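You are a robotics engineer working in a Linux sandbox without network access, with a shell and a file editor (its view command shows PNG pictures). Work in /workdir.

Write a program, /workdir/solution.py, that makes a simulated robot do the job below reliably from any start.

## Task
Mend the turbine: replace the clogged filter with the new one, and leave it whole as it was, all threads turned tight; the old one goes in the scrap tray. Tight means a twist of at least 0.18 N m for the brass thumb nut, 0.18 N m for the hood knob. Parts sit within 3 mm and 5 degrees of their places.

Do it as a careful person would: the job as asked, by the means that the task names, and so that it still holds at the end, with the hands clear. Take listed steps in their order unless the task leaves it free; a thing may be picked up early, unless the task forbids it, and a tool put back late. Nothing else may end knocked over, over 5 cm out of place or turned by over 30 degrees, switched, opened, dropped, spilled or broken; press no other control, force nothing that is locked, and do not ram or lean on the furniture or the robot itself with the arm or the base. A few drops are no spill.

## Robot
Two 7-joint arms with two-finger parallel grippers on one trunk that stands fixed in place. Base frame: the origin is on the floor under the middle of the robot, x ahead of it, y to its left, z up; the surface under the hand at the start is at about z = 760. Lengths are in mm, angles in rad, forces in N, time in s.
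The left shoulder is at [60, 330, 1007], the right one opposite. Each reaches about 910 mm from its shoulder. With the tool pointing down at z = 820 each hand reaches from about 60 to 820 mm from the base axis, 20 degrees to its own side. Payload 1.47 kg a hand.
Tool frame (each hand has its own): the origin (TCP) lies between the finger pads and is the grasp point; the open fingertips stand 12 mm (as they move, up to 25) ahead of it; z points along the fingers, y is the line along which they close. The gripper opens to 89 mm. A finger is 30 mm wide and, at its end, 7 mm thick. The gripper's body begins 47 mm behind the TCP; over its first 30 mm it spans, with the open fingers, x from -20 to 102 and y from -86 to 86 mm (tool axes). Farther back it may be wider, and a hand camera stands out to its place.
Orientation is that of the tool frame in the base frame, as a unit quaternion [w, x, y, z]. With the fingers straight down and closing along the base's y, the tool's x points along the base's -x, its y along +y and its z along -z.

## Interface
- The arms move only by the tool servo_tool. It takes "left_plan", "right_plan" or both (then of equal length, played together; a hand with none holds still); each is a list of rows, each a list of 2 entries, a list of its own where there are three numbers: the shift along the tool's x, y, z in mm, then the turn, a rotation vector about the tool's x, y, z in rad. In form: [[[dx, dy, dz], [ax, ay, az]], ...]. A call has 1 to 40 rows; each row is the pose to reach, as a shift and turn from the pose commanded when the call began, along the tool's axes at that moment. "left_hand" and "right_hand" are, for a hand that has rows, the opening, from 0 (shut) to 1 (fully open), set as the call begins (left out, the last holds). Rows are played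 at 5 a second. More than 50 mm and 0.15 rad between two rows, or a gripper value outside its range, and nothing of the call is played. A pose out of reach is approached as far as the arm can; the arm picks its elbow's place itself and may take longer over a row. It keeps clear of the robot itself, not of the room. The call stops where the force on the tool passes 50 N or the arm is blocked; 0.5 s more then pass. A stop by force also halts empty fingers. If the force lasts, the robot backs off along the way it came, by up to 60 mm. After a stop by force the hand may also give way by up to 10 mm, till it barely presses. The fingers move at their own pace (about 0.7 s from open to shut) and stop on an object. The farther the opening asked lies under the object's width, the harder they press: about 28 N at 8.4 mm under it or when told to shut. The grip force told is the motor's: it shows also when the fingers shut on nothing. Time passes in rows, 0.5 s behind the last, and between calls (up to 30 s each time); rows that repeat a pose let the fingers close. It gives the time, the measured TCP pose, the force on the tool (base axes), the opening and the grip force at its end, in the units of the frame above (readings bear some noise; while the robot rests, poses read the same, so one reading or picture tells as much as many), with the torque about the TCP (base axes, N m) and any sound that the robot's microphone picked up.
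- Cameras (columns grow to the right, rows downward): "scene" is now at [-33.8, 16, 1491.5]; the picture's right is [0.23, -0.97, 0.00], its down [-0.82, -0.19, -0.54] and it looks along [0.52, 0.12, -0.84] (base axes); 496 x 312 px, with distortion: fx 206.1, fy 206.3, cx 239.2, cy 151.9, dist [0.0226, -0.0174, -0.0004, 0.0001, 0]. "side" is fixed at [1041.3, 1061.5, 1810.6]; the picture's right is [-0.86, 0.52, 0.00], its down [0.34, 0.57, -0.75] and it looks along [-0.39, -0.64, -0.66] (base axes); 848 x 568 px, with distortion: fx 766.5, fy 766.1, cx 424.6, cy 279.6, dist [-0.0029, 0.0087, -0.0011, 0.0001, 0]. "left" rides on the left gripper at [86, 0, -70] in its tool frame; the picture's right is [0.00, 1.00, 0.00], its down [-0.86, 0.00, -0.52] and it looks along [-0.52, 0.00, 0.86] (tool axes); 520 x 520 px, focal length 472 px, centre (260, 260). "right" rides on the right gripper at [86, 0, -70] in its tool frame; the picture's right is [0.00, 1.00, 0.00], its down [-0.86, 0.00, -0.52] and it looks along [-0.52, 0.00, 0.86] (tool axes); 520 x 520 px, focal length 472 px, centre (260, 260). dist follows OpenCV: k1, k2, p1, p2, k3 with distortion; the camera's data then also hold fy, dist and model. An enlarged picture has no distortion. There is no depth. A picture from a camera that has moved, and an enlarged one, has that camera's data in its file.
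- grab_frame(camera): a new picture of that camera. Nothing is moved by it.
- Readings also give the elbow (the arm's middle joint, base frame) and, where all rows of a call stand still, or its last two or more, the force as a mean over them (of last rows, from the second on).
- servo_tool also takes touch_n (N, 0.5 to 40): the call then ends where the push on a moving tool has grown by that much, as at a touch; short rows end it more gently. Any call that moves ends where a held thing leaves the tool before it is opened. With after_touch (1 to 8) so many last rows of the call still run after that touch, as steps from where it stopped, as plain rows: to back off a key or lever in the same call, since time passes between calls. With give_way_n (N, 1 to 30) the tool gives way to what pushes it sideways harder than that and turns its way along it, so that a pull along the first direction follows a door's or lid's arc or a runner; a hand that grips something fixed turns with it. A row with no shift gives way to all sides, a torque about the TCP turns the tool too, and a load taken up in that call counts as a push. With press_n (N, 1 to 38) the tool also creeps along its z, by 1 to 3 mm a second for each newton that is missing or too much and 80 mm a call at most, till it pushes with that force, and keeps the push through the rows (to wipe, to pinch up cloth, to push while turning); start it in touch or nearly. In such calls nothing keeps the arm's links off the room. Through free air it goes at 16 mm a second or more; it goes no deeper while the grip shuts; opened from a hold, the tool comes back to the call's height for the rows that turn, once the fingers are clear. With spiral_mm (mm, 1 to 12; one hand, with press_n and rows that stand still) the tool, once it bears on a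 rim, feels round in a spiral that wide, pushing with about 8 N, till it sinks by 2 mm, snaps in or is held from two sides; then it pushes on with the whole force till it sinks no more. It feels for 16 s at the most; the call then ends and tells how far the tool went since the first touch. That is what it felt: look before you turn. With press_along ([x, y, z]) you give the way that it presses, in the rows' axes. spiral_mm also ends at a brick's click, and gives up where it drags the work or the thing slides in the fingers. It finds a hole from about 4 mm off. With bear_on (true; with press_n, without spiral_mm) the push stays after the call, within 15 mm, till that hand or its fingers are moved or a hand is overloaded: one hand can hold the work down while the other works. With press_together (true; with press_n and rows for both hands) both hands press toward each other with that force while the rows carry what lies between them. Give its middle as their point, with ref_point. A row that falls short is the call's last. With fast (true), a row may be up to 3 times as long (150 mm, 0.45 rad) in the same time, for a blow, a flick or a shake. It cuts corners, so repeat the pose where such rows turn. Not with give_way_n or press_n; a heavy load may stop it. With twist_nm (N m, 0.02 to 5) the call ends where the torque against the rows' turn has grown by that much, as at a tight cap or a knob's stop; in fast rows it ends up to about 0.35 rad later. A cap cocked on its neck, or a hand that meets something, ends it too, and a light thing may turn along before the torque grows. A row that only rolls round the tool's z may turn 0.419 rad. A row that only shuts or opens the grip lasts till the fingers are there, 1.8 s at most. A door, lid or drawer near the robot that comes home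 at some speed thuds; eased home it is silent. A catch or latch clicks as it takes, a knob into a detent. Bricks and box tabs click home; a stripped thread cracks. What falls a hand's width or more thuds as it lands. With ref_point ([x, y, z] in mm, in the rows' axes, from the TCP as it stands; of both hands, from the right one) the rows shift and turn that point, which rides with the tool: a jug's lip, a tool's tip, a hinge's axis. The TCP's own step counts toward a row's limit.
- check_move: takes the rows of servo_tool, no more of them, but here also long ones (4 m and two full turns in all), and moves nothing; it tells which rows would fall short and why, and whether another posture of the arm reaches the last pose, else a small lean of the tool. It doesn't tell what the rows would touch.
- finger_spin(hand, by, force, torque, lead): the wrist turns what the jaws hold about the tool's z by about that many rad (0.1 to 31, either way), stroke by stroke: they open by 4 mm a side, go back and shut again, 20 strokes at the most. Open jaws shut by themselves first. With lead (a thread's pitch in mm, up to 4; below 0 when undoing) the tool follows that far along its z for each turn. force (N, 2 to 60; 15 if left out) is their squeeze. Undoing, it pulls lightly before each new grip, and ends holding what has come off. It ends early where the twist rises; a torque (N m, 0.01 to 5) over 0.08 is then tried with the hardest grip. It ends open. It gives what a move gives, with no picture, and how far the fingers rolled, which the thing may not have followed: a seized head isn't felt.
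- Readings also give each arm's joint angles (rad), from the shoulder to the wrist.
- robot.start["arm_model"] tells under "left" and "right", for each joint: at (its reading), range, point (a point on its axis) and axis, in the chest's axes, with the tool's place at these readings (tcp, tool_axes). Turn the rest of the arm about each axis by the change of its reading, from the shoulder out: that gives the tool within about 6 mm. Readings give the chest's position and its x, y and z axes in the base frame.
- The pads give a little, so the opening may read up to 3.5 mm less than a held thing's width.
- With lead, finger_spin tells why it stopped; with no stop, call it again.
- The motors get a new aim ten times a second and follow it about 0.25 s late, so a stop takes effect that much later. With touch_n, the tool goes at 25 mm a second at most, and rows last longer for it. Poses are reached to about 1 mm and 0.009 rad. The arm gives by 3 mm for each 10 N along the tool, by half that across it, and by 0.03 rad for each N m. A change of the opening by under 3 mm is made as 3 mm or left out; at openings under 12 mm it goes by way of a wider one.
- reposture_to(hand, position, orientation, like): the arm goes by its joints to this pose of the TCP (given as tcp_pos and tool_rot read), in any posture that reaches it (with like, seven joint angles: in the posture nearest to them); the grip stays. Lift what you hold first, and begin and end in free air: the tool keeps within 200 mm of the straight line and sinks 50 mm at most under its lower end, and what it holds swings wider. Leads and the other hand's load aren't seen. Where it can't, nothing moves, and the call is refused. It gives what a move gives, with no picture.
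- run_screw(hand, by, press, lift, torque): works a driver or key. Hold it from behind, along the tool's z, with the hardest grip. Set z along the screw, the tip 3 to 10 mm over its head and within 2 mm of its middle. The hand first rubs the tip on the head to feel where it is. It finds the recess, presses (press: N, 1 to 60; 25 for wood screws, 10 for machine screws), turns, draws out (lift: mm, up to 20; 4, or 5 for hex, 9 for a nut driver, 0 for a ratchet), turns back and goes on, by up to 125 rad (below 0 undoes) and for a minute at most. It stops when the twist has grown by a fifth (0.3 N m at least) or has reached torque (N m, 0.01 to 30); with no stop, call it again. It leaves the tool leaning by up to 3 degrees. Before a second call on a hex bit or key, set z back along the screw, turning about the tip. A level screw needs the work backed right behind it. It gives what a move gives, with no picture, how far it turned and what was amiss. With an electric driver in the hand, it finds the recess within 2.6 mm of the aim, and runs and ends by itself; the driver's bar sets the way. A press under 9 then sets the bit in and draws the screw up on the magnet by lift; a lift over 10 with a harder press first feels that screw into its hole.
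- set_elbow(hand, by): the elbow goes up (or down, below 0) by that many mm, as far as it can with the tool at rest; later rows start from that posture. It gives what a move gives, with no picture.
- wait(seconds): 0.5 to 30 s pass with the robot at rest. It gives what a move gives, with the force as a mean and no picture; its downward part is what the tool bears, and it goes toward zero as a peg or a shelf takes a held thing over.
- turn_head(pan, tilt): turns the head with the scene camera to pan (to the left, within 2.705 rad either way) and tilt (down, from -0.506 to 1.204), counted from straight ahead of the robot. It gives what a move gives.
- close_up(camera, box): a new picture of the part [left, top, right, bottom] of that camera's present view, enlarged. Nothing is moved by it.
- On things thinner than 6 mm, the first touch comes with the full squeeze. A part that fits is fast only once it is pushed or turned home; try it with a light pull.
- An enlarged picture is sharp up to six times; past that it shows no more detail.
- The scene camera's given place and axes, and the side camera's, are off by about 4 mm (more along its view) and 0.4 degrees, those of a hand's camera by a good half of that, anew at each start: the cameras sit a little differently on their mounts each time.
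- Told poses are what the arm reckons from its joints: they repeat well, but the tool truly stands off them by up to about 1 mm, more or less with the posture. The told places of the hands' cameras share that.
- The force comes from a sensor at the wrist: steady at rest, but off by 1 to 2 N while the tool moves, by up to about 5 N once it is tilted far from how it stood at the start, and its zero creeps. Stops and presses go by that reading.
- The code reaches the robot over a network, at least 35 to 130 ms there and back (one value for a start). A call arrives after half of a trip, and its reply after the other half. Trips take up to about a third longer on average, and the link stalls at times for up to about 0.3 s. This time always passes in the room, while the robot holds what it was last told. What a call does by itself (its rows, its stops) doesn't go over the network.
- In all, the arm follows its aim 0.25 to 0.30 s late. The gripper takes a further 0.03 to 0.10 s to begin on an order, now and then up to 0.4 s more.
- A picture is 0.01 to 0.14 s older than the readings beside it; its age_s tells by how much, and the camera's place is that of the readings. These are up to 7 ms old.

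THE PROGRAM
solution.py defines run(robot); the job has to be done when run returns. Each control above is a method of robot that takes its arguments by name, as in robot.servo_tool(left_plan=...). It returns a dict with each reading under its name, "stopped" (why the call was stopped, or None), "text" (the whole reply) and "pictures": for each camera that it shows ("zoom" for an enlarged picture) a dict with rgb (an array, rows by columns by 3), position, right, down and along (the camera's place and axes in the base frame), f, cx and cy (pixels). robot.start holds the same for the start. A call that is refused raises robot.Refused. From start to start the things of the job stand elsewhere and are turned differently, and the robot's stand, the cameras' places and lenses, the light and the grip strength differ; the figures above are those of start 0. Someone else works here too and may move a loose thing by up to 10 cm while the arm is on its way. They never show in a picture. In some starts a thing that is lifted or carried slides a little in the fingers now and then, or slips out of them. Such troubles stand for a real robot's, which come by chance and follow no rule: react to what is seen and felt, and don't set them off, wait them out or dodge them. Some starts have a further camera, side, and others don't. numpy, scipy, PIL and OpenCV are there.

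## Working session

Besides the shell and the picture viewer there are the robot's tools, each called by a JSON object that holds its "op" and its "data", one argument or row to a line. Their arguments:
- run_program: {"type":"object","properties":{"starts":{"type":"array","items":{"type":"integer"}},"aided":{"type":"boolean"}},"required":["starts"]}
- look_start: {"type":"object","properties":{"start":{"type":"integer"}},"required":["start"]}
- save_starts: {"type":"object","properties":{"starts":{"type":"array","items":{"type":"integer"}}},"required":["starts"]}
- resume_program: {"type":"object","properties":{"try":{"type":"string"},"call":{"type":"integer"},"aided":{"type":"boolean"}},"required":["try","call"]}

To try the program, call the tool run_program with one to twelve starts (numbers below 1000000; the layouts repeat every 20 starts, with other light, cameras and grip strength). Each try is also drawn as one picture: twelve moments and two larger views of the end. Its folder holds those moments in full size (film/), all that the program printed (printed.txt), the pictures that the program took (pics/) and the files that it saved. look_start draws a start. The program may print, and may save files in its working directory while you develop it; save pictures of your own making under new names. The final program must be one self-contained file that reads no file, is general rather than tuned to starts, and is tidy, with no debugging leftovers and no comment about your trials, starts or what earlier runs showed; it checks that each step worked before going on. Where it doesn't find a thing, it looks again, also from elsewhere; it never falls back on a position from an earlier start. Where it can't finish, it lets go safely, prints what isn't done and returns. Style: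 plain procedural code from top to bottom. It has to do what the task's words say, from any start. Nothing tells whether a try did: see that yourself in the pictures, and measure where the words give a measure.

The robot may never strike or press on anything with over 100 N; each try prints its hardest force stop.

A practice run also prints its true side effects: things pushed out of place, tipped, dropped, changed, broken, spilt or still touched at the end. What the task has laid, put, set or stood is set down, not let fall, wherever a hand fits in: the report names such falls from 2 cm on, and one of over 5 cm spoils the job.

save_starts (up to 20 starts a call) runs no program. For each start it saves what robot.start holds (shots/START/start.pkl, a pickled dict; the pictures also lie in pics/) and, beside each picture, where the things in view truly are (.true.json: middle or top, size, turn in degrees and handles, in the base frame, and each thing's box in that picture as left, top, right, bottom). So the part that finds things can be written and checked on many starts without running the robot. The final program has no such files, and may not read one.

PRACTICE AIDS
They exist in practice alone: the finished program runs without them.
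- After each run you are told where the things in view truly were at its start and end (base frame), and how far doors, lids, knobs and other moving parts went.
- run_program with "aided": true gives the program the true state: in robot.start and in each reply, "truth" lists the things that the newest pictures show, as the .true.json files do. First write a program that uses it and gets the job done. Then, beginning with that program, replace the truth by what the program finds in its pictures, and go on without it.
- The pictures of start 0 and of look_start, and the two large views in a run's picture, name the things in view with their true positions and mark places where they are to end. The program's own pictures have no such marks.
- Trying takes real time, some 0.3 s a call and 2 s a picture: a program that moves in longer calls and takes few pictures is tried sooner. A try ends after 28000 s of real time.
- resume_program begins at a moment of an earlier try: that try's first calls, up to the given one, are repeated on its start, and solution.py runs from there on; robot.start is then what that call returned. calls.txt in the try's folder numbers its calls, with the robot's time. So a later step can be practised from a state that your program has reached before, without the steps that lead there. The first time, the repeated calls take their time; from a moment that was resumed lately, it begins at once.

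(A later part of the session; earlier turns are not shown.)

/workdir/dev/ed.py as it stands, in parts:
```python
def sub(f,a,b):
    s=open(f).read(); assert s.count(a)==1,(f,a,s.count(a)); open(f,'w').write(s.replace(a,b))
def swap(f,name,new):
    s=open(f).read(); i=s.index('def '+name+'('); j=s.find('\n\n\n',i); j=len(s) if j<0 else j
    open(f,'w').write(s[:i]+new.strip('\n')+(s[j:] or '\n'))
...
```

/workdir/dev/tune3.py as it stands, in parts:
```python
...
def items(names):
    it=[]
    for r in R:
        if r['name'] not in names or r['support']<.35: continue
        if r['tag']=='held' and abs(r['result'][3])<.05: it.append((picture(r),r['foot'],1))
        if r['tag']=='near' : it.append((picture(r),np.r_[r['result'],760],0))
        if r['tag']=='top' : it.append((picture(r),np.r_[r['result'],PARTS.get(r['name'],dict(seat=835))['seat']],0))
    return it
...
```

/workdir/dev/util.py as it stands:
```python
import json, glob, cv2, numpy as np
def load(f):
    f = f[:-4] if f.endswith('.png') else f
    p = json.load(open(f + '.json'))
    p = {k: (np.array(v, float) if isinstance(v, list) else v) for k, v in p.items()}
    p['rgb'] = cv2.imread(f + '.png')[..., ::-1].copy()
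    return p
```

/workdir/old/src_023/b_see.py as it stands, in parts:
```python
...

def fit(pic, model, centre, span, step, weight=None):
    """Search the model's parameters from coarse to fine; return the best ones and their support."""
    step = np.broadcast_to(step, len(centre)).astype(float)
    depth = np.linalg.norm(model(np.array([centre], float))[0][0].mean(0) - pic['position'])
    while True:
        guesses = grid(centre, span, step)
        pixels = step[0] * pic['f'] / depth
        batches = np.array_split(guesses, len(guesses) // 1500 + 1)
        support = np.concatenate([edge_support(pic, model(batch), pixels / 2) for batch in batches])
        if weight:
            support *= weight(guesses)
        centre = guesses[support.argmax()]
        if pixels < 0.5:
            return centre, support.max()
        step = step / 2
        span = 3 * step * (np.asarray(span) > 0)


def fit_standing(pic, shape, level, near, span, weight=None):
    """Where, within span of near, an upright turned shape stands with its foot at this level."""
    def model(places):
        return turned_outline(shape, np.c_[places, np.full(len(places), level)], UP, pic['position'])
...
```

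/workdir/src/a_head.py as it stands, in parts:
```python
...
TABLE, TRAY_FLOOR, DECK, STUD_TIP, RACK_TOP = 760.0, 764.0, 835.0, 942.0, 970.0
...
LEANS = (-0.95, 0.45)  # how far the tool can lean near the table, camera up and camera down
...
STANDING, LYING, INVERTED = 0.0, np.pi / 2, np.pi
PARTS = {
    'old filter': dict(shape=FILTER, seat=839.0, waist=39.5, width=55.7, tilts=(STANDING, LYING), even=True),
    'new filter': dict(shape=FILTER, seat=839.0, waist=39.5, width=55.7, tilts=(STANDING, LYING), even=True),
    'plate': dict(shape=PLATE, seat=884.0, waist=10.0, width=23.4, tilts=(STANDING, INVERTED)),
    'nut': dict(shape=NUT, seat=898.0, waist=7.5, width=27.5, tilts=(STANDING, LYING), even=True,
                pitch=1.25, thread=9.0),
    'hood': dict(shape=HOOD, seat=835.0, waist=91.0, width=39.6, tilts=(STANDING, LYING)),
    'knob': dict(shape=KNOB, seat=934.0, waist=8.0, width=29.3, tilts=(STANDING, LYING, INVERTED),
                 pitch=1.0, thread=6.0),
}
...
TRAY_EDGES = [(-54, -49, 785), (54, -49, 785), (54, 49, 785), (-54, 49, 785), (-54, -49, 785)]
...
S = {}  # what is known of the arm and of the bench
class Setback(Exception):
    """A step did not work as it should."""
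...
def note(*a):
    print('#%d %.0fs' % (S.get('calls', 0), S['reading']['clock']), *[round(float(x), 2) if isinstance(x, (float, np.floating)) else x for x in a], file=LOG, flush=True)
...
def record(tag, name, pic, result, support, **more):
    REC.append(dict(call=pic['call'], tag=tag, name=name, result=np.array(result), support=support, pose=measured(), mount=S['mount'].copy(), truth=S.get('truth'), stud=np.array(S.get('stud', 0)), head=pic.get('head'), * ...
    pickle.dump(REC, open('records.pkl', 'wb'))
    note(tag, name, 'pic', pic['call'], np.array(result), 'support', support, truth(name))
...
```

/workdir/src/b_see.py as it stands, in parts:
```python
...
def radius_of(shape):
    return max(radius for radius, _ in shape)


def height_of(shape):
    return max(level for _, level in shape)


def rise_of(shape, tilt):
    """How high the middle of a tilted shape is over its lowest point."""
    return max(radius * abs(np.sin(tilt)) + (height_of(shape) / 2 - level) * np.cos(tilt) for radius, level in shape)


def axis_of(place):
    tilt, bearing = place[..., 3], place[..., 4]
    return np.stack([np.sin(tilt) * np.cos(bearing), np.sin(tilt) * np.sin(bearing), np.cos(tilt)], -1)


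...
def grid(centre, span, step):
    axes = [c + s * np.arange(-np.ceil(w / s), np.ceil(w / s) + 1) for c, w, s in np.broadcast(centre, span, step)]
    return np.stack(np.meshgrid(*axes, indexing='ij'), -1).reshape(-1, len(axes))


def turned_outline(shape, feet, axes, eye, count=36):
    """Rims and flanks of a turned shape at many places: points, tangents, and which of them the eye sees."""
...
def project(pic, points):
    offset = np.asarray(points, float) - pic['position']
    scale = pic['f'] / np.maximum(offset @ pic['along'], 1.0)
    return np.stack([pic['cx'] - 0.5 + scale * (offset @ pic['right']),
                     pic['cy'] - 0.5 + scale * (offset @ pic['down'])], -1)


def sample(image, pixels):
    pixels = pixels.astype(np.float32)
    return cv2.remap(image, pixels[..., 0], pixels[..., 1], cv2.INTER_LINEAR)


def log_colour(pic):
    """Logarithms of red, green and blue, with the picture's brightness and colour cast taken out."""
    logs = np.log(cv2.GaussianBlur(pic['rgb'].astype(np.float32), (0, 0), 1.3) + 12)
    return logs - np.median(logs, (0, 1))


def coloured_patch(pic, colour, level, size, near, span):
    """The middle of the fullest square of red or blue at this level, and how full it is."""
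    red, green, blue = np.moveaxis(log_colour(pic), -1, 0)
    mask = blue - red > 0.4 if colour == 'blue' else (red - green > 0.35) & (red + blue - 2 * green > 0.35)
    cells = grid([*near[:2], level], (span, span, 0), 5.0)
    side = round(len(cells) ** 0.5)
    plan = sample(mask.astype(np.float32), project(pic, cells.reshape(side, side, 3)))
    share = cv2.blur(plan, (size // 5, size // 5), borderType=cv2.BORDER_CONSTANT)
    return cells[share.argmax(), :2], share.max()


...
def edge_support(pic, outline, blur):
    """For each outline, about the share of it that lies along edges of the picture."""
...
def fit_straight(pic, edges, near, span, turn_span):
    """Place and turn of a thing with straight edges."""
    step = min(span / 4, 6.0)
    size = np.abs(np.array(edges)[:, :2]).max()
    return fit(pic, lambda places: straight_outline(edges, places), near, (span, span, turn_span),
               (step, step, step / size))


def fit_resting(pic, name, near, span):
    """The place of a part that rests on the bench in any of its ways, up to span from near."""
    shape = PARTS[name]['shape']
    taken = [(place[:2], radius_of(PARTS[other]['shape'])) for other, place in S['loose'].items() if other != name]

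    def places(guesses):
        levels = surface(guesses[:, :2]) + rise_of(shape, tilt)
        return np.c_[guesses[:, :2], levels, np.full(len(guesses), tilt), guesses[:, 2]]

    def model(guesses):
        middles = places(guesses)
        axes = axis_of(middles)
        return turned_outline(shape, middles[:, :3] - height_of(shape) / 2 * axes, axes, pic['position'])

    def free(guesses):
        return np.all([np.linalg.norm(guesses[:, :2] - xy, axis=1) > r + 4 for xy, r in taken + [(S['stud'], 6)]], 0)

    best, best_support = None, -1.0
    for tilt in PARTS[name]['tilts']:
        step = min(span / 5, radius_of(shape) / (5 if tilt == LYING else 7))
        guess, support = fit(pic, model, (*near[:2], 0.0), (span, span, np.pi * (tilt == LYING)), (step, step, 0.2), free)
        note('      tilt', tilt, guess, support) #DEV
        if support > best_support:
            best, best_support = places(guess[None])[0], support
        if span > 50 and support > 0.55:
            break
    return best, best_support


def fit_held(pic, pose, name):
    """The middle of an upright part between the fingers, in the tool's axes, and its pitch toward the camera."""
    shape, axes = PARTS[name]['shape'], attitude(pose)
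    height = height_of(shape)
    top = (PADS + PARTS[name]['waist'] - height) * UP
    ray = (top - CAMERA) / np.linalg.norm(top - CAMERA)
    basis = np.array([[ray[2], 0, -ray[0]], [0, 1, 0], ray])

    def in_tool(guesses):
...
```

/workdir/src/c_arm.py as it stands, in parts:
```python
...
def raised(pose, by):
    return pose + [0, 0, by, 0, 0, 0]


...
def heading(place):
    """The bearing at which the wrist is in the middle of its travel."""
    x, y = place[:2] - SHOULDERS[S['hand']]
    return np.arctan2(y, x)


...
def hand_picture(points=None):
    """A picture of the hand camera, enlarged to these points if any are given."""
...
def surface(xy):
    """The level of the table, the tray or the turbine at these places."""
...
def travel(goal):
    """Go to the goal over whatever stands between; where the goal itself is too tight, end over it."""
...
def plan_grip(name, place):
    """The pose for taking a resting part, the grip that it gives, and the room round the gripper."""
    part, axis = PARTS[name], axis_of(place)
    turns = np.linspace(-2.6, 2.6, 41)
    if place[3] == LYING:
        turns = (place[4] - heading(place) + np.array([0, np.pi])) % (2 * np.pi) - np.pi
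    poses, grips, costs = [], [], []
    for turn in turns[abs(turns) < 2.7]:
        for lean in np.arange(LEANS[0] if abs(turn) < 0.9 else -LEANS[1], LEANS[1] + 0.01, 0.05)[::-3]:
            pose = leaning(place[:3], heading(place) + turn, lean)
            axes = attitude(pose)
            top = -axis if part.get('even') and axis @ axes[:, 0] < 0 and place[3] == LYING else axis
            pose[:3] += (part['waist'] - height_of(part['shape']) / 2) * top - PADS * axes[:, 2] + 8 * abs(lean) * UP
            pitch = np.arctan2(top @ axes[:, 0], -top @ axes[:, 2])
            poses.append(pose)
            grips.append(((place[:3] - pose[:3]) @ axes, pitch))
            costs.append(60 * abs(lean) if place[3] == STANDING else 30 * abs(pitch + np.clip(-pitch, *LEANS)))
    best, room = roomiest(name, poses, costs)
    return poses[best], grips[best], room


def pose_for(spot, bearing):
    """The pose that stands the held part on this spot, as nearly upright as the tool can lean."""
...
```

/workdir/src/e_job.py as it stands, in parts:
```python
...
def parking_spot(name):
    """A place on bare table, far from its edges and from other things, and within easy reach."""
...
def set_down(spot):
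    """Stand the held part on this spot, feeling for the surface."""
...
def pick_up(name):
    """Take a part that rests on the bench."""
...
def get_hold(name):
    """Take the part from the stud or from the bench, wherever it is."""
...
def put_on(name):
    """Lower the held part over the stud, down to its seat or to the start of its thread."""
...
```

```bash
cd /workdir; cat src/e_job.py
```

```text
# ---------------------------------------------------------------- handling parts

def close_on(name):
    set_fingers(0.0)
    if abs(reading('width') - PARTS[name]['width']) > 2.5:
        raise Setback('the fingers did not close on the %s' % name)
    S['held'] = name


def let_go(name):
    """Open the fingers round the part and draw them off it."""
    S['held'] = None
    set_fingers(max(reading('width'), PARTS[name]['width']) + 14)
    feel_to(S['pose'][2] + 25, force=8.0, step=5.0)


def parking_spot(name):
    """A place on bare table, far from its edges and from other things, and within easy reach."""
    radius = radius_of(PARTS[name]['shape'])
    cells = S['map'][(S['map'][:, 2] > radius + 12) & (surface(S['map'][:, :2]) == TABLE)]
    spots, gaps = cells[:, :2], np.full(len(cells), 60.0)
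    for other, place in S['loose'].items():
        gaps = np.minimum(gaps, np.linalg.norm(spots - place[:2], axis=1) - radius - radius_of(PARTS[other]['shape']))
    stretch = np.maximum(np.linalg.norm(spots - SHOULDERS[S['hand']], axis=1) - 600, 0)
    merit = np.minimum(cells[:, 2], 85) + 1.5 * gaps - 0.08 * np.linalg.norm(spots - S['stud'], axis=1) - 0.3 * stretch
    for least_room in (15, 5):
        for best in np.argsort(-merit)[:400:2]:
            if gaps[best] > least_room and plan_release(np.r_[spots[best], TABLE])[1] > least_room:
                return np.r_[spots[best], TABLE]
    raise Setback('there is no free place for the %s' % name)


def set_down(spot):
    """Stand the held part on this spot, feeling for the surface."""
    name = S['held']
    pose = plan_release(spot)[0]
    travel(raised(pose, 35.0))
    gauge_held()
    pose = pose_for(spot, pose[3])
    move(np.r_[pose[:2], S['pose'][2], pose[3:]])
    if not feel_to(pose[2] - 15) or S['pose'][2] > pose[2] + 12:
        raise Setback('the %s did not come to stand' % name)
    note('set down', name, spot, 'dz', S['pose'][2] - pose[2]) #DEV
    S['loose'][name] = standing(PARTS[name]['shape'], spot)
    let_go(name)


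def pick_up(name):
    """Take a part that rests on the bench."""
    pose = search(name)
    move(np.r_[pose[:2], S['pose'][2], pose[3:]])
    if feel_to(pose[2], force=4.0) and S['pose'][2] > pose[2] + 4:
        raise Setback('the fingers met something beside the %s' % name)
    close_on(name)
    del S['loose'][name]
    move(raised(S['pose'], 30.0), step=10.0)


def comes_up():
    """Pull lightly on the held part; True if it follows, else the pull is taken off again."""
    start = S['pose']
    if move(raised(start, 6.0), step=1.0, settle=1, touch_n=5.0):
        return True
    move(start)
    return False


def unscrew(name):
    """Break the held part loose, run it up its thread, and end holding it free."""
    pitch = PARTS[name]['pitch']
    S['held'] = None
    spin(-3, pitch, 0.45)
    for _ in range(10):
        ended = spin(-31, pitch, 0.08)
        if 'come off' in ended:
            close_on(name)
        elif ended:
            # Where it catches, it is eased back and then turned on under a light pull.
            move(stud_pose(S['pose'][2]))
            close_on(name)
            move(turned(S['pose'], -1.1), twist_nm=0.15)
            move(raised(S['pose'], 1.5))
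            move(turned(raised(S['pose'], 0.7), 2.6), twist_nm=0.45)
        if ended and comes_up():
            return
        S['held'] = None
    raise Setback('the %s does not come off its thread' % name)


def lift_off_stud(name):
    if feel_to(S['pose'][2] + STUD_TIP + 12 - held_foot(), force=10.0, step=4.0):
        raise Setback('the %s does not lift off the stud' % name)
    S['stack'].remove(name)


def held_foot():
    """The level of the held part's lowest point."""
    middle, pitch = S['grip']
    return (S['pose'][:3] + attitude(S['pose']) @ middle)[2] - rise_of(PARTS[S['held']]['shape'], pitch)


def take_off(name, foot):
    """Take the top part off the stud, unscrewing it if it is on a thread."""
    part = PARTS[name]
    seated = np.r_[S['stud'], part['seat']]
    if np.linalg.norm(foot - seated) < 3.5:
        foot = seated
    pose = leaning(foot + (part['waist'] + PADS) * UP, heading(foot) - np.pi / 2 * ('pitch' in part))
    S['grip'] = ((PADS + part['waist'] - height_of(part['shape']) / 2) * UP, 0.0)
    set_fingers(part['width'] + 14)
    move(raised(pose, max(20.0, STUD_TIP + 35 - pose[2])))
    if feel_to(pose[2], force=4.0, step=3.0) and S['pose'][2] > pose[2] + 3:
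        raise Setback('the fingers met something beside the %s' % name)
    close_on(name)
    if 'pitch' in part and (foot is seated or not comes_up()):
        unscrew(name)
    lift_off_stud(name)


def get_hold(name):
    """Take the part from the stud or from the bench, wherever it is."""
    if name in S['stack']:
        sight_stud()
        foot = sight_on_stud(name)
        if foot is not None:
            return take_off(name, foot)
        S['stack'].remove(name)
        S['loose'][name] = standing(PARTS[name]['shape'], np.r_[S['stud'], DECK])
    pick_up(name)


def put_on(name):
    """Lower the held part over the stud, down to its seat or to the start of its thread."""
    part = PARTS[name]
    bearing = heading(S['stud']) + 2.4 * ('pitch' in part)
    rest = np.r_[S['stud'], part['seat'] + part.get('thread', 0.0)]
    travel(raised(pose_for(rest, bearing), STUD_TIP + 16 - rest[2]))
    pic = hand_picture()
    case, support = fit_straight(pic, CASE_EDGES, [*S['stud'], S['case turn']], 30, 0.1)
    record('check', 'case', pic, case, support) #DEV
    if support < 0.22 or np.linalg.norm(case[:2] - S['stud']) > 5:
        raise Setback('the turbine is no longer where it stood')
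    if not gauge_held():
        raise Setback('the %s sits askew in the fingers' % name)
    pose = pose_for(rest, bearing)
    move(raised(pose, STUD_TIP + 5 - rest[2]), step=4.0, settle=1)
    S['stack'].append(name)
    for _ in range(3):
        touched = feel_to(pose[2] - 10)
        note('touch', name, touched, 'dz', S['pose'][2] - pose[2], (measured() - pose)[:2]) #DEV
        if not touched:
            raise Setback('the %s met no seat' % name)
        if S['pose'][2] < pose[2] + 2.0:
            return
        move(S['pose'], press_n=8.0, spiral_mm=3.0)
        move(raised(S['pose'], 1.5))
    raise Setback('the %s does not go down the stud' % name)


def screw_tight(name):
    """Start the held part on its thread, and turn it until the twist is reached."""
    part, bearing = PARTS[name], S['pose'][3]
    spot = np.r_[S['stud'], part['seat']]
    offset = S['pose'] - pose_for(spot, bearing)
    move(*[pose_for(spot, bearing - turn) + offset for turn in np.linspace(0.12, 4.8, 40)], press_n=4.0, twist_nm=0.25)
    if comes_up():
        raise Setback('the %s did not catch its thread' % name)
    S['held'] = None
    set_fingers(part['width'] + 12)
    hold = part['seat'] + part['waist'] + PADS
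    move(stud_pose(hold + part['thread'] - part['pitch'], np.pi / 2))
    if not any('torque asked' in spin(31, part['pitch'], TWIST) for _ in range(6)):
        raise Setback('the %s does not get tight' % name)
    note('tight', name, 'dz', S['pose'][2] - hold) #DEV


# ---------------------------------------------------------------- the job

def prepare():
    for hand in SHOULDERS:
        use_hand(hand)
        park_hand()
    survey()
    stretch = {hand: np.linalg.norm(S['stud'] - shoulder) for hand, shoulder in SHOULDERS.items()}
    use_hand('right' if stretch['right'] < max(635, stretch['left']) else 'left')
    calibrate()


def remove(name):
    get_hold(name)
    set_down(parking_spot(name))


def scrap(name):
    get_hold(name)
    while abs(S['grip'][1]) > 0.5:
        set_down(parking_spot(name))
        pick_up(name)
    for _ in range(3):
        travel(raised(plan_release(np.r_[S['tray'][:2], TRAY_FLOOR])[0], 100.0))
        pic = hand_picture()
        tray, support = fit_straight(pic, TRAY_EDGES, S['tray'], 120, 0.8)
        record('tray', 'tray', pic, tray, support) #DEV
        moved = np.linalg.norm((tray - S['tray'])[:2])
        if support > 0.25:
            S['tray'] = tray
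        if support > 0.25 and moved < 15:
            break
    set_down(np.r_[S['tray'][:2], TRAY_FLOOR])


def install(name):
    if name not in S['stack'] and not S['sighted']:
        if not sight_stud():
            raise Setback('the tip of the stud was not seen')
    S['sighted'] = False
    get_hold(name)
    for _ in range(4):
        if abs(S['grip'][1]) < 0.2:
            break
        set_down(parking_spot(name))
        pick_up(name)
    put_on(name)
    if 'pitch' in PARTS[name]:
        screw_tight(name)
    let_go(name)
    S['sighted'] = sight_stud()
    foot = sight_on_stud(name)
    if foot is None or np.linalg.norm(foot - [*S['stud'], PARTS[name]['seat']]) > 3.5:
        raise Setback('the %s is not in its seat' % name)


def free_hand(name):
    """After a setback: stand on the bench what is still held, and take the open fingers clear."""
    if S['held'] and name in S['stack']:
        if comes_up():
            lift_off_stud(name)
    if S['held'] and name not in S['stack']:
        return set_down(parking_spot(name))
    let_go(name)
    if name in S['loose'] and np.linalg.norm(S['loose'][name][:2] - S['stud']) < 15:
        del S['loose'][name]
        S['stack'].append(name)


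def attempt(step, name):
    for _ in range(6):
        try:
            if S['unsettled']:
                free_hand(name)
            S['unsettled'] = True
            step(name)
            S['unsettled'] = False
            return True
        except Setback as trouble:
            print('Setback:', trouble)
            note('SETBACK', trouble) #DEV
    return False


STEPS = [(remove, 'knob'), (remove, 'hood'), (remove, 'nut'), (remove, 'plate'), (scrap, 'old filter'),
         (install, 'new filter'), (install, 'plate'), (install, 'nut'), (install, 'hood'), (install, 'knob')]


def work(steps):
    for number, (step, name) in enumerate(steps):
        S['step'] = len(STEPS) - len(steps) + number #DEV
        if not attempt(step, name):
            print('Not done:', ', '.join('%s the %s' % (step.__name__, name) for step, name in steps[number:]))
            free_hand(name)
            break
    else:
        print('done')
    park_hand()


def run(robot):
    robot = Spy(robot) #DEV
    S.update(robot=robot, reading=robot.start, held=None, mount=np.zeros(6), loose={}, unsettled=False, sighted=False,
             stack=['old filter', 'plate', 'nut', 'hood', 'knob'])
    S['head shift'] = np.zeros(2)
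    try:
        prepare()
        work(STEPS)
    except Setback as trouble:
        print('Not done:', trouble)
    finally: #DEV
        dump() #DEV
```

View /workdir/v1.png

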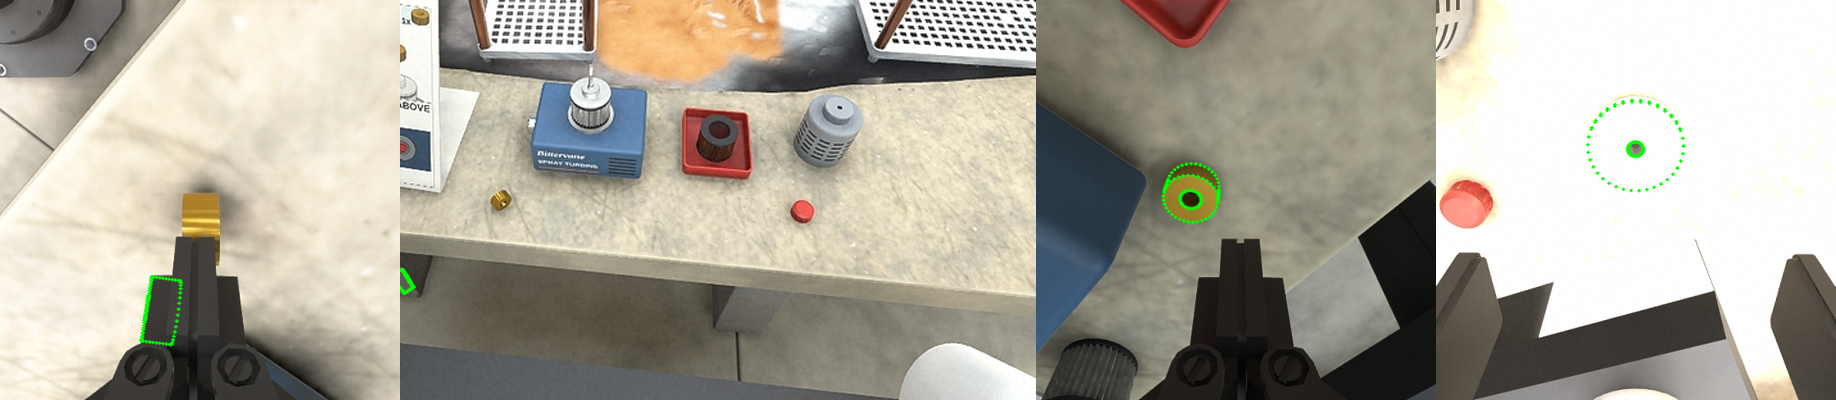

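```bash
cd /workdir; cat dev/rec.py dev/ed.py dev/resume.py dev/build.sh; ls dev; ls | head -50; ls tries | tail -30
```

```text
import sys, os, glob, pickle
sys.path.insert(0,'/workdir/dev')
cwd=os.getcwd(); os.chdir('/tmp')
from full import *
import full
os.chdir(cwd)
from util import load
def files(run):
    calls=[int(l.split()[0]) for l in open(run+'/calls.txt') if l.split()[-1] in('grab_frame','close_up')]
    fs=sorted((f for f in glob.glob(run+'/pics/*.png') if not os.path.basename(f).startswith('000_')),key=lambda f:int(os.path.basename(f).split('_')[0]))
    return dict(zip(calls[len(calls)-len(fs):],fs))
def records(run):
    F=files(run); R=pickle.load(open(run+'/records.pkl','rb'))
    for r in R: r['file']=F.get(r['call']); r['run']=run
    return R
def picture(r):
    p=load(r['file']); p['call']=r['call']
    return with_mount(p,r['mount']) if r.get('head') is None else dict(p,position=p['position']+np.r_[r['head'],0])
def restore(run,call):
    snap,m=pickle.load(open(run+'/snap.pkl','rb')); S.clear(); S.update(snap[call],map=m,reading=dict(clock=0))
def place_outline(name,x,pic):
    sh=PARTS[name]['shape']; a=axis_of(x); return turned_outline(sh,(x[:3]-a*height_of(sh)/2)[None],a,pic['position'])
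def outline_of(r,pic):
    n=r['name']; x=np.array(r['result'])
    if n in('case','tray'): return straight_outline(CASE_EDGES if n=='case' else TRAY_EDGES,x[None])
    shape=STUD_END if n=='tip' else PARTS[n]['shape']
    if r['tag']=='held': return turned_outline(shape,r['foot'][None],r['axis'],pic['position'])
    if len(x)==5: return place_outline(n,x,pic)
    return turned_outline(shape,x[None],UP,pic['position'])
def overlay(pic,outline,size=400,text=''):
    k=size/pic['rgb'].shape[0]
    im=cv2.resize(pic['rgb'],None,fx=k,fy=k,interpolation=cv2.INTER_AREA if k<1 else cv2.INTER_CUBIC)
    if outline is not None:
        for u,v in (project(pic,outline[0][0][outline[2][0]])+.5)*k-.5: cv2.circle(im,(int(u*16),int(v*16)),18,(0,255,0),-1,cv2.LINE_AA,4)
    cv2.putText(im,text,(3,14),0,.45,(255,0,255),1,cv2.LINE_AA)
    return im[...,::-1]
def sheet(ims,cols=5,out='/workdir/v1.png'):
    rows=[np.hstack(ims[k:k+cols]) for k in range(0,len(ims),cols)]; W=max(r.shape[1] for r in rows)
    cv2.imwrite(out,np.vstack([np.pad(r,((0,0),(0,W-r.shape[1]),(0,0))) for r in rows]))
if __name__=='__main__':
    # rec.py size cols run:call,call ...
    ims=[]
    for a in sys.argv[3:]:
        run,cs=a.split(':'); run=glob.glob('/workdir/runs/'+run)[0]; F=files(run)
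        R={r['call']:r for r in records(run)} if os.path.exists(run+'/records.pkl') else {}
        for c in map(int,cs.split(',')):
            if c in R:
                p=picture(R[c]); ims.append(overlay(p,outline_of(R[c],p),int(sys.argv[1]),'%s #%d %s %.2f'%(run.split('start')[1],c,R[c]['tag'],R[c]['support'])))
            else: ims.append(overlay(load(F[c]),None,int(sys.argv[1]),'%s #%d'%(run.split('start')[1],c)))
    sheet(ims,int(sys.argv[2]))

def sub(f,a,b):
    s=open(f).read(); assert s.count(a)==1,(f,a,s.count(a)); open(f,'w').write(s.replace(a,b))
def swap(f,name,new):
    s=open(f).read(); i=s.index('def '+name+'('); j=s.find('\n\n\n',i); j=len(s) if j<0 else j
    open(f,'w').write(s[:i]+new.strip('\n')+(s[j:] or '\n'))
A,B,C,D,E=('/workdir/src/'+n for n in('a_head.py','b_see.py','c_arm.py','d_find.py','e_job.py'))
"""resume.py run call [extra.py]: solution.py that restores the state of that call and goes on"""
import sys,pickle,base64,zlib,glob
run=glob.glob('/workdir/runs/'+sys.argv[1])[0]; call=int(sys.argv[2])
snap,m=pickle.load(open(run+'/snap.pkl','rb')); s=dict(snap[call],map=m)
body=open(sys.argv[3]).read() if len(sys.argv)>3 else 'def probe():\n    work(STEPS[S["step"]:])\n'
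open('/workdir/solution.py','w').write(open('/workdir/dev/full.py').read()+'\n\n'+body+'''

def run(robot):
    import base64, zlib
    S.update(pickle.loads(zlib.decompress(base64.b64decode(%r))))
    S.update(robot=Spy(robot), reading=robot.start)
    if S['hand'] + '_width' not in robot.start: S['reading'] = S['robot'].wait(seconds=0.5)
    S['head view'] = S['robot'].grab_frame(camera='scene')['pictures']['scene']
    try: probe()
    finally: dump()
'''%base64.b64encode(zlib.compress(pickle.dumps(s))).decode())
print({k:s[k] for k in('step','held','stack','unsettled')})
#!/bin/bash
cd /workdir; cat src/[a-e]_*.py > dev/full.py
if [ "$1" = final ]; then sed '/^#DEV-BEGIN/,/^#DEV-END/d; /#DEV$/d' dev/full.py > solution.py; else cp dev/full.py solution.py; fi
python3 -m py_compile solution.py && wc -l solution.py
base.py
build.sh
e1.py
e2.py
e3.py
ed.py
evheld.py
full.py
mont.py
probe.py
prof.py
rec.py
resume.py
see.py
summ.py
t1.py
t2.py
t3.py
t3b.py
t4.py
tune.py
tune2.py
tune3.py
tune4.py
util.py
vis.py
__pycache__
dev
g_scene.png
old
pics
runs
shots
solution.py
src
start0
v1.png
v2.pngls: cannot access 'tries': No such file or directory
```

```bash
cd /workdir; cat > /tmp/e.py <<'EOF'
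import sys; sys.path.insert(0,'/workdir/dev')
from ed import *
sub(A,"""                pitch=1.25, thread=9.0),""","""                pitch=1.25, thread=9.0, colour='brass'),""")
sub(A,"""                 pitch=1.0, thread=6.0),""","""                 pitch=1.0, thread=6.0, colour='red'),""")
swap(B,'coloured_patch','''
def colour_mask(pic, colour):
    red, green, blue = np.moveaxis(log_colour(pic), -1, 0)
    excess = {'blue': blue - red - 0.05, 'red': np.minimum(red - green, red + blue - 2 * green),
              'brass': np.minimum(red, green) - blue}
    return (excess[colour] > 0.35).astype(np.float32)


def coloured_patch(pic, colour, level, size, near, span):
    """The middle of the fullest square of this colour at this level, and how full it is."""
    cells = grid([*near[:2], level], (span, span, 0), 5.0)
    side = round(len(cells) ** 0.5)
    plan = sample(colour_mask(pic, colour), project(pic, cells.reshape(side, side, 3)))
    share = cv2.blur(plan, (size // 5, size // 5), borderType=cv2.BORDER_CONSTANT)
    return cells[share.argmax(), :2], share.max()
''')
swap(B,'fit','''
def fit(pic, model, centre, span, step, weight=None):
    """Search the model's parameters from coarse to fine; return the best ones and their support.

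    The weight, if given, tells beforehand how plausible each guess is."""
    step = np.broadcast_to(step, len(centre)).astype(float)
    depth = np.linalg.norm(model(np.array([centre], float))[0][0].mean(0) - pic['position'])
    while True:
        guesses = grid(centre, span, step)
        support = weight(guesses) if weight else np.ones(len(guesses))
        pixels = step[0] * pic['f'] / depth
        plausible = np.flatnonzero(support)
        for first in range(0, len(plausible), 1500):
            batch = plausible[first:first + 1500]
            support[batch] *= edge_support(pic, model(guesses[batch]), pixels / 2)
        centre = guesses[support.argmax()]
        if pixels < 0.5:
            return centre, support.max()
        step = step / 2
        span = 3 * step * (np.asarray(span) > 0)
''')
swap(B,'fit_resting','''
def fit_resting(pic, name, near, span):
    """The place of a part that rests on the bench in any of its ways, up to span from near."""
    part, shape = PARTS[name], PARTS[name]['shape']
    taken = [(place[:2], radius_of(PARTS[other]['shape'])) for other, place in S['loose'].items() if other != name]
    tint = np.ones(pic['rgb'].shape[:2], np.float32)
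    if 'colour' in part:
        size = radius_of(shape) * pic['f'] / np.linalg.norm(np.r_[near[:2], TABLE] - pic['position'])
        tint = np.clip(5 * cv2.GaussianBlur(colour_mask(pic, part['colour']), (0, 0), size / 2) - 0.5, 0, 1)

    def places(guesses):
        levels = surface(guesses[:, :2]) + rise_of(shape, tilt)
        return np.c_[guesses[:, :2], levels, np.full(len(guesses), tilt), guesses[:, 2]]

    def model(guesses):
        middles = places(guesses)
        axes = axis_of(middles)
        return turned_outline(shape, middles[:, :3] - height_of(shape) / 2 * axes, axes, pic['position'])

    def weight(guesses):
        free = [np.linalg.norm(guesses[:, :2] - xy, axis=1) > r + 4 for xy, r in taken + [(S['stud'], 6)]]
        column, row = np.round(project(pic, places(guesses)[:, :3])).astype(int).T
        shown = (column >= 0) & (column < tint.shape[1]) & (row >= 0) & (row < tint.shape[0])
        return np.all(free + [shown], 0) * tint[row * shown, column * shown].astype(float)

    best, best_support = None, -1.0
    for tilt in part['tilts']:
        step = min(span / 5, radius_of(shape) / (5 if tilt == LYING else 7))
        spans = (span, span, np.pi * (tilt == LYING))
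        guess, support = fit(pic, model, (*near[:2], 0.0), spans, (step, step, 0.2), weight)
        note('      tilt', tilt, guess, support) #DEV
        if support > 1.15 * best_support:
            best, best_support = places(guess[None])[0], support
        if support > 0.6:
            break
    return best, best_support
''')
sub(C,"""np.arange(LEANS[0] if abs(turn) < 0.9 else -LEANS[1], LEANS[1] + 0.01, 0.05)[::-3]:""","""np.arange(-6 if abs(turn) < 0.9 else -3, 4) * LEANS[1] / 3:""")
EOF
python3 /tmp/e.py; dev/build.sh; cat dev/t4.py | head -40; ls runs | tail -14; history | tail -3
```

```text
1124 solution.py
from tune import *
R=records('runs/016_start40')+records('runs/016_start44')
it=[(picture(r),np.r_[r['result'],934],0) for r in R if r['name']=='knob' and r['tag'] in('calib','tip')][::2]
it+=[(picture(r),r['pose'][:3]-27*UP,1) for r in R if r['name']=='knob' and r['tag']=='held']
p,poses,a=tune(it,lambda q:[(0,0),(q[0],0),(q[0],q[1]),(q[2],q[1]+.01),(q[2],q[3]),(q[4],17),(0,17)],[14.3,12,14.1,14,10.7],(.3,.15,.07))
print([x[:3] for x in poses])
sheet(a[:3]+a[-4:-2])
021_start44
022_start44
023_start41
023_start42
023_start43
023_start45
023_start46
023_start47
023_start48
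023_start49
023_start50
023_start51
023_start52
023_start53
```

```bash
cd /workdir; ls /tmp/*.py | head -20; tail -12 runs/023_start53/calls.txt; ls runs/023_start53/pics | tail -5; ls runs/023_start53
```

```text
/tmp/e.py
/tmp/t.py
187 673.7 s grab_frame
188 675.4 s servo_tool
189 677.0 s servo_tool
190 677.1 s close_up
191 678.1 s servo_tool
192 680.6 s servo_tool
193 681.9 s servo_tool
194 683.5 s servo_tool
195 686.1 s wait
196 686.2 s grab_frame
197 692.8 s servo_tool
198 692.9 s close_up
215_zoom.png
222_right.json
222_right.png
224_zoom.json
224_zoom.png
calls.txt
film
film.png
log.txt
pics
printed.txt
records.pkl
solution.py
```

```bash
cd /workdir; cat /tmp/t.py; time python3 /tmp/t.py
```

```text
import sys; sys.path.insert(0,'/workdir/dev')
from rec import *
import time
full.note=lambda *a: print('     ',*a)
ims=[]
for run,call,name,near,stud,stack,loose in (('023_start53',196,'nut',(358,182),(475,70),['new filter','plate'],{}),('023_start53',198,'nut',(358,182),(475,70),['new filter','plate'],{}),('023_start41',90,'nut',(430,-35),(525,70),['old filter','plate'],{}),('023_start46',162,'plate',(389,-459),(475,-30),['new filter'],{'knob':np.array([390,-339,768,0,0.])})):
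    run='/workdir/runs/'+run; R=records(run); p=load(files(run)[call])
    if p['position'][2]<1400: p=with_mount(p,R[-1]['mount'])
    S.update(stud=np.array(stud,float),stack=stack,loose=loose,tray=np.r_[np.add(stud,[15,-190]),0.]); S['case turn']=0.
    t=time.time(); pl,s=fit_resting(p,name,near,135); print(pl,s,time.time()-t); ims.append(overlay(p,place_outline(name,pl,p),400))
sheet(ims,4)
            tilt 0.0 [352.05 195.11   0.  ] 0.22080507135604577
            tilt 1.5707963267948966 [357.92 187.7    0.8 ] 0.44371812625067825
[357.92 187.7  773.6    1.57   0.8 ] 0.44371812625067825 0.45508527755737305
            tilt 0.0 [357.03 180.54   0.  ] 0.5320524625072551
            tilt 1.5707963267948966 [353.92 177.24  -2.3 ] 0.43427173931494506
[357.03 180.54 766.4    0.     0.  ] 0.5320524625072551 0.3760721683502197
            tilt 0.0 [443.72 -13.14   0.  ] 0.7831317709978228
[443.72 -13.14 766.4    0.     0.  ] 0.7831317709978228 0.10359835624694824
            tilt 0.0 [ 388.75 -459.25    0.  ] 0.2418579125473663
            tilt 3.141592653589793 [ 389.25 -459.5     0.  ] 0.3806777026231782
[ 389.25 -459.5   767.      3.14    0.  ] 0.3806777026231782 0.3294360637664795
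real	0m1.926s
user	0m2.100s
sys	0m0.149s
```

```bash
cd /workdir; cat > /tmp/e.py <<'EOF'
import sys; sys.path.insert(0,'/workdir/dev')
from ed import *
swap(E,'scrap','''
def hold_upright(name):
    """Take the part; one that lies askew in the fingers is first stood on the table and taken anew."""
    get_hold(name)
    for _ in range(4):
        if abs(S['grip'][1]) < 0.2:
            return
        set_down(parking_spot(name))
        pick_up(name)
    raise Setback('the %s does not come upright' % name)


def sight_tray():
    """Carry the held part over the tray, and renew the tray's place."""
    for turn in (0.0, 0.0, 1.2, -1.2):
        travel(raised(pose_for(np.r_[S['tray'][:2], TRAY_FLOOR], heading(S['tray']) + turn), 100.0))
        pic = hand_picture()
        tray, support = fit_straight(pic, TRAY_EDGES, S['tray'], 120, 0.8)
        record('tray', 'tray', pic, tray, support) #DEV
        if support > 0.25:
            moved, S['tray'] = np.linalg.norm((tray - S['tray'])[:2]), tray
            if moved < 15:
                return
    raise Setback('the scrap tray was not seen')


def scrap(name):
    hold_upright(name)
    sight_tray()
    set_down(np.r_[S['tray'][:2], TRAY_FLOOR])
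    pic = hand_picture()
    place, support = fit_resting(pic, name, S['tray'], 25)
    record('scrapped', name, pic, place, support) #DEV
    if support < 0.25:
        raise Setback('the %s does not rest in the tray' % name)
''')
sub(E,"""    get_hold(name)
    for _ in range(4):
        if abs(S['grip'][1]) < 0.2:
            break
        set_down(parking_spot(name))
        pick_up(name)
    put_on(name)
""","""    hold_upright(name)
    put_on(name)
""")
EOF
python3 /tmp/e.py; dev/build.sh
```

```text
1137 solution.py
```

{"op": "run_program", "data": {
  "starts": [41,43,46,53],
  "aided": true
}}

```text
start 41: the program ran to its end; ended at 1215 s after 298 calls; force stops 0; side effects: none; picture: runs/024_start41/film.png
truly, at the start (base frame, mm): new filter middle [409.0, 151.0, 782.0], turned -35.0 degrees; filter hood middle [525.0, 70.0, 884.0], turned -90.0 degrees; hood knob middle [525.0, 70.0, 942.0], turned -90.0 degrees; scrap tray top [540.0, -120.0, 764.0], turned -90.0 degrees; spray turbine leaflet middle [478.0, 423.0, 893.0], turned -93.0 degrees; rack pole middle [684.0, 268.0, 874.0], turned -152.0 degrees; spray turbine middle [525.0, 77.0, 851.0], turned -90.0 degrees
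truly, at the end (base frame, mm): new filter middle [525.0, 70.0, 861.0], turned -116.0 degrees; filter hood middle [525.0, 70.0, 884.0], turned -90.0 degrees; hood knob middle [525.0, 70.0, 942.0], turned -57.0 degrees; clogged filter middle [540.0, -120.0, 786.0], turned -77.0 degrees; scrap tray top [540.0, -120.0, 764.0], turned -90.0 degrees; spray turbine leaflet middle [478.0, 423.0, 893.0], turned -93.0 degrees
done

start 43: the program ran to its end; ended at 1638 s after 558 calls; force stops 0; side effects: none; picture: runs/024_start43/film.png
truly, at the start (base frame, mm): new filter middle [448.0, -63.0, 782.0], turned 114.0 degrees; filter hood middle [575.0, -80.0, 884.0], turned -90.0 degrees; hood knob middle [575.0, -80.0, 942.0], turned -90.0 degrees; scrap tray top [590.0, -270.0, 764.0], turned -90.0 degrees
truly, at the end (base frame, mm): new filter middle [575.0, -80.0, 861.0], turned 121.0 degrees; filter plate middle [575.0, -80.0, 891.0], turned -89.0 degrees; filter hood middle [639.0, -466.0, 810.0], turned -109.0 degrees; brass thumb nut middle [575.0, -80.0, 904.0], turned 130.0 degrees; hood knob middle [494.0, -408.0, 768.0], turned 134.0 degrees; clogged filter middle [587.0, -263.0, 786.0], turned -67.0 degrees; scrap tray top [590.0, -270.0, 764.0], turned -90.0 degrees
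Setback: the hood slipped from the fingers
Setback: the hood was not found where the hand can take it
Setback: the hood was not found where the hand can take it
Setback: the hood was not found where the hand can take it
Setback: the hood was not found where the hand can take it
Setback: the hood was not found where the hand can take it
Not done: install the hood, install the knob

start 46: the program ran to its end; ended at 1321 s after 337 calls; force stops 0; side effects: none; picture: runs/024_start46/film.png
truly, at the start (base frame, mm): new filter middle [352.0, -114.0, 782.0], turned 174.0 degrees; filter hood middle [475.0, -30.0, 884.0], turned -90.0 degrees; hood knob middle [475.0, -30.0, 942.0], turned -90.0 degrees; scrap tray top [490.0, -220.0, 764.0], turned -90.0 degrees; spray turbine middle [475.0, -23.0, 851.0], turned -90.0 degrees; rack pole middle [648.0, -7.0, 874.0], turned 161.0 degrees; rack pole middle [634.0, 168.0, 874.0], turned -152.0 degrees
truly, at the end (base frame, mm): new filter middle [475.0, -30.0, 861.0], turned 174.0 degrees; filter hood middle [475.0, -30.0, 884.0], turned -91.0 degrees; hood knob middle [475.0, -30.0, 942.0], turned 75.0 degrees; clogged filter middle [493.0, -218.0, 786.0], turned -75.0 degrees; scrap tray top [490.0, -220.0, 764.0], turned -90.0 degrees; spray turbine leaflet middle [429.0, 367.0, 893.0], turned -85.0 degrees
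Setback: the knob did not catch its thread
done

start 53: the program ran to its end; ended at 1176 s after 291 calls; force stops 0; side effects: none; picture: runs/024_start53/film.png
truly, at the start (base frame, mm): new filter middle [453.0, 220.0, 782.0], turned 178.0 degrees; filter hood middle [475.0, 70.0, 884.0], turned -90.0 degrees; hood knob middle [475.0, 70.0, 942.0], turned -90.0 degrees; scrap tray top [490.0, -120.0, 764.0], turned -90.0 degrees; scrap tray middle [490.0, -120.0, 772.0], turned -90.0 degrees; spray turbine middle [475.0, 77.0, 851.0], turned -90.0 degrees
truly, at the end (base frame, mm): new filter middle [475.0, 70.0, 861.0], turned -66.0 degrees; filter hood middle [475.0, 70.0, 884.0], turned -90.0 degrees; hood knob middle [475.0, 70.0, 942.0], turned -53.0 degrees; clogged filter middle [491.0, -118.0, 786.0], turned -78.0 degrees; scrap tray top [490.0, -120.0, 764.0], turned -90.0 degrees; spray turbine leaflet middle [476.0, 480.0, 893.0], turned -94.0 degrees
done
```

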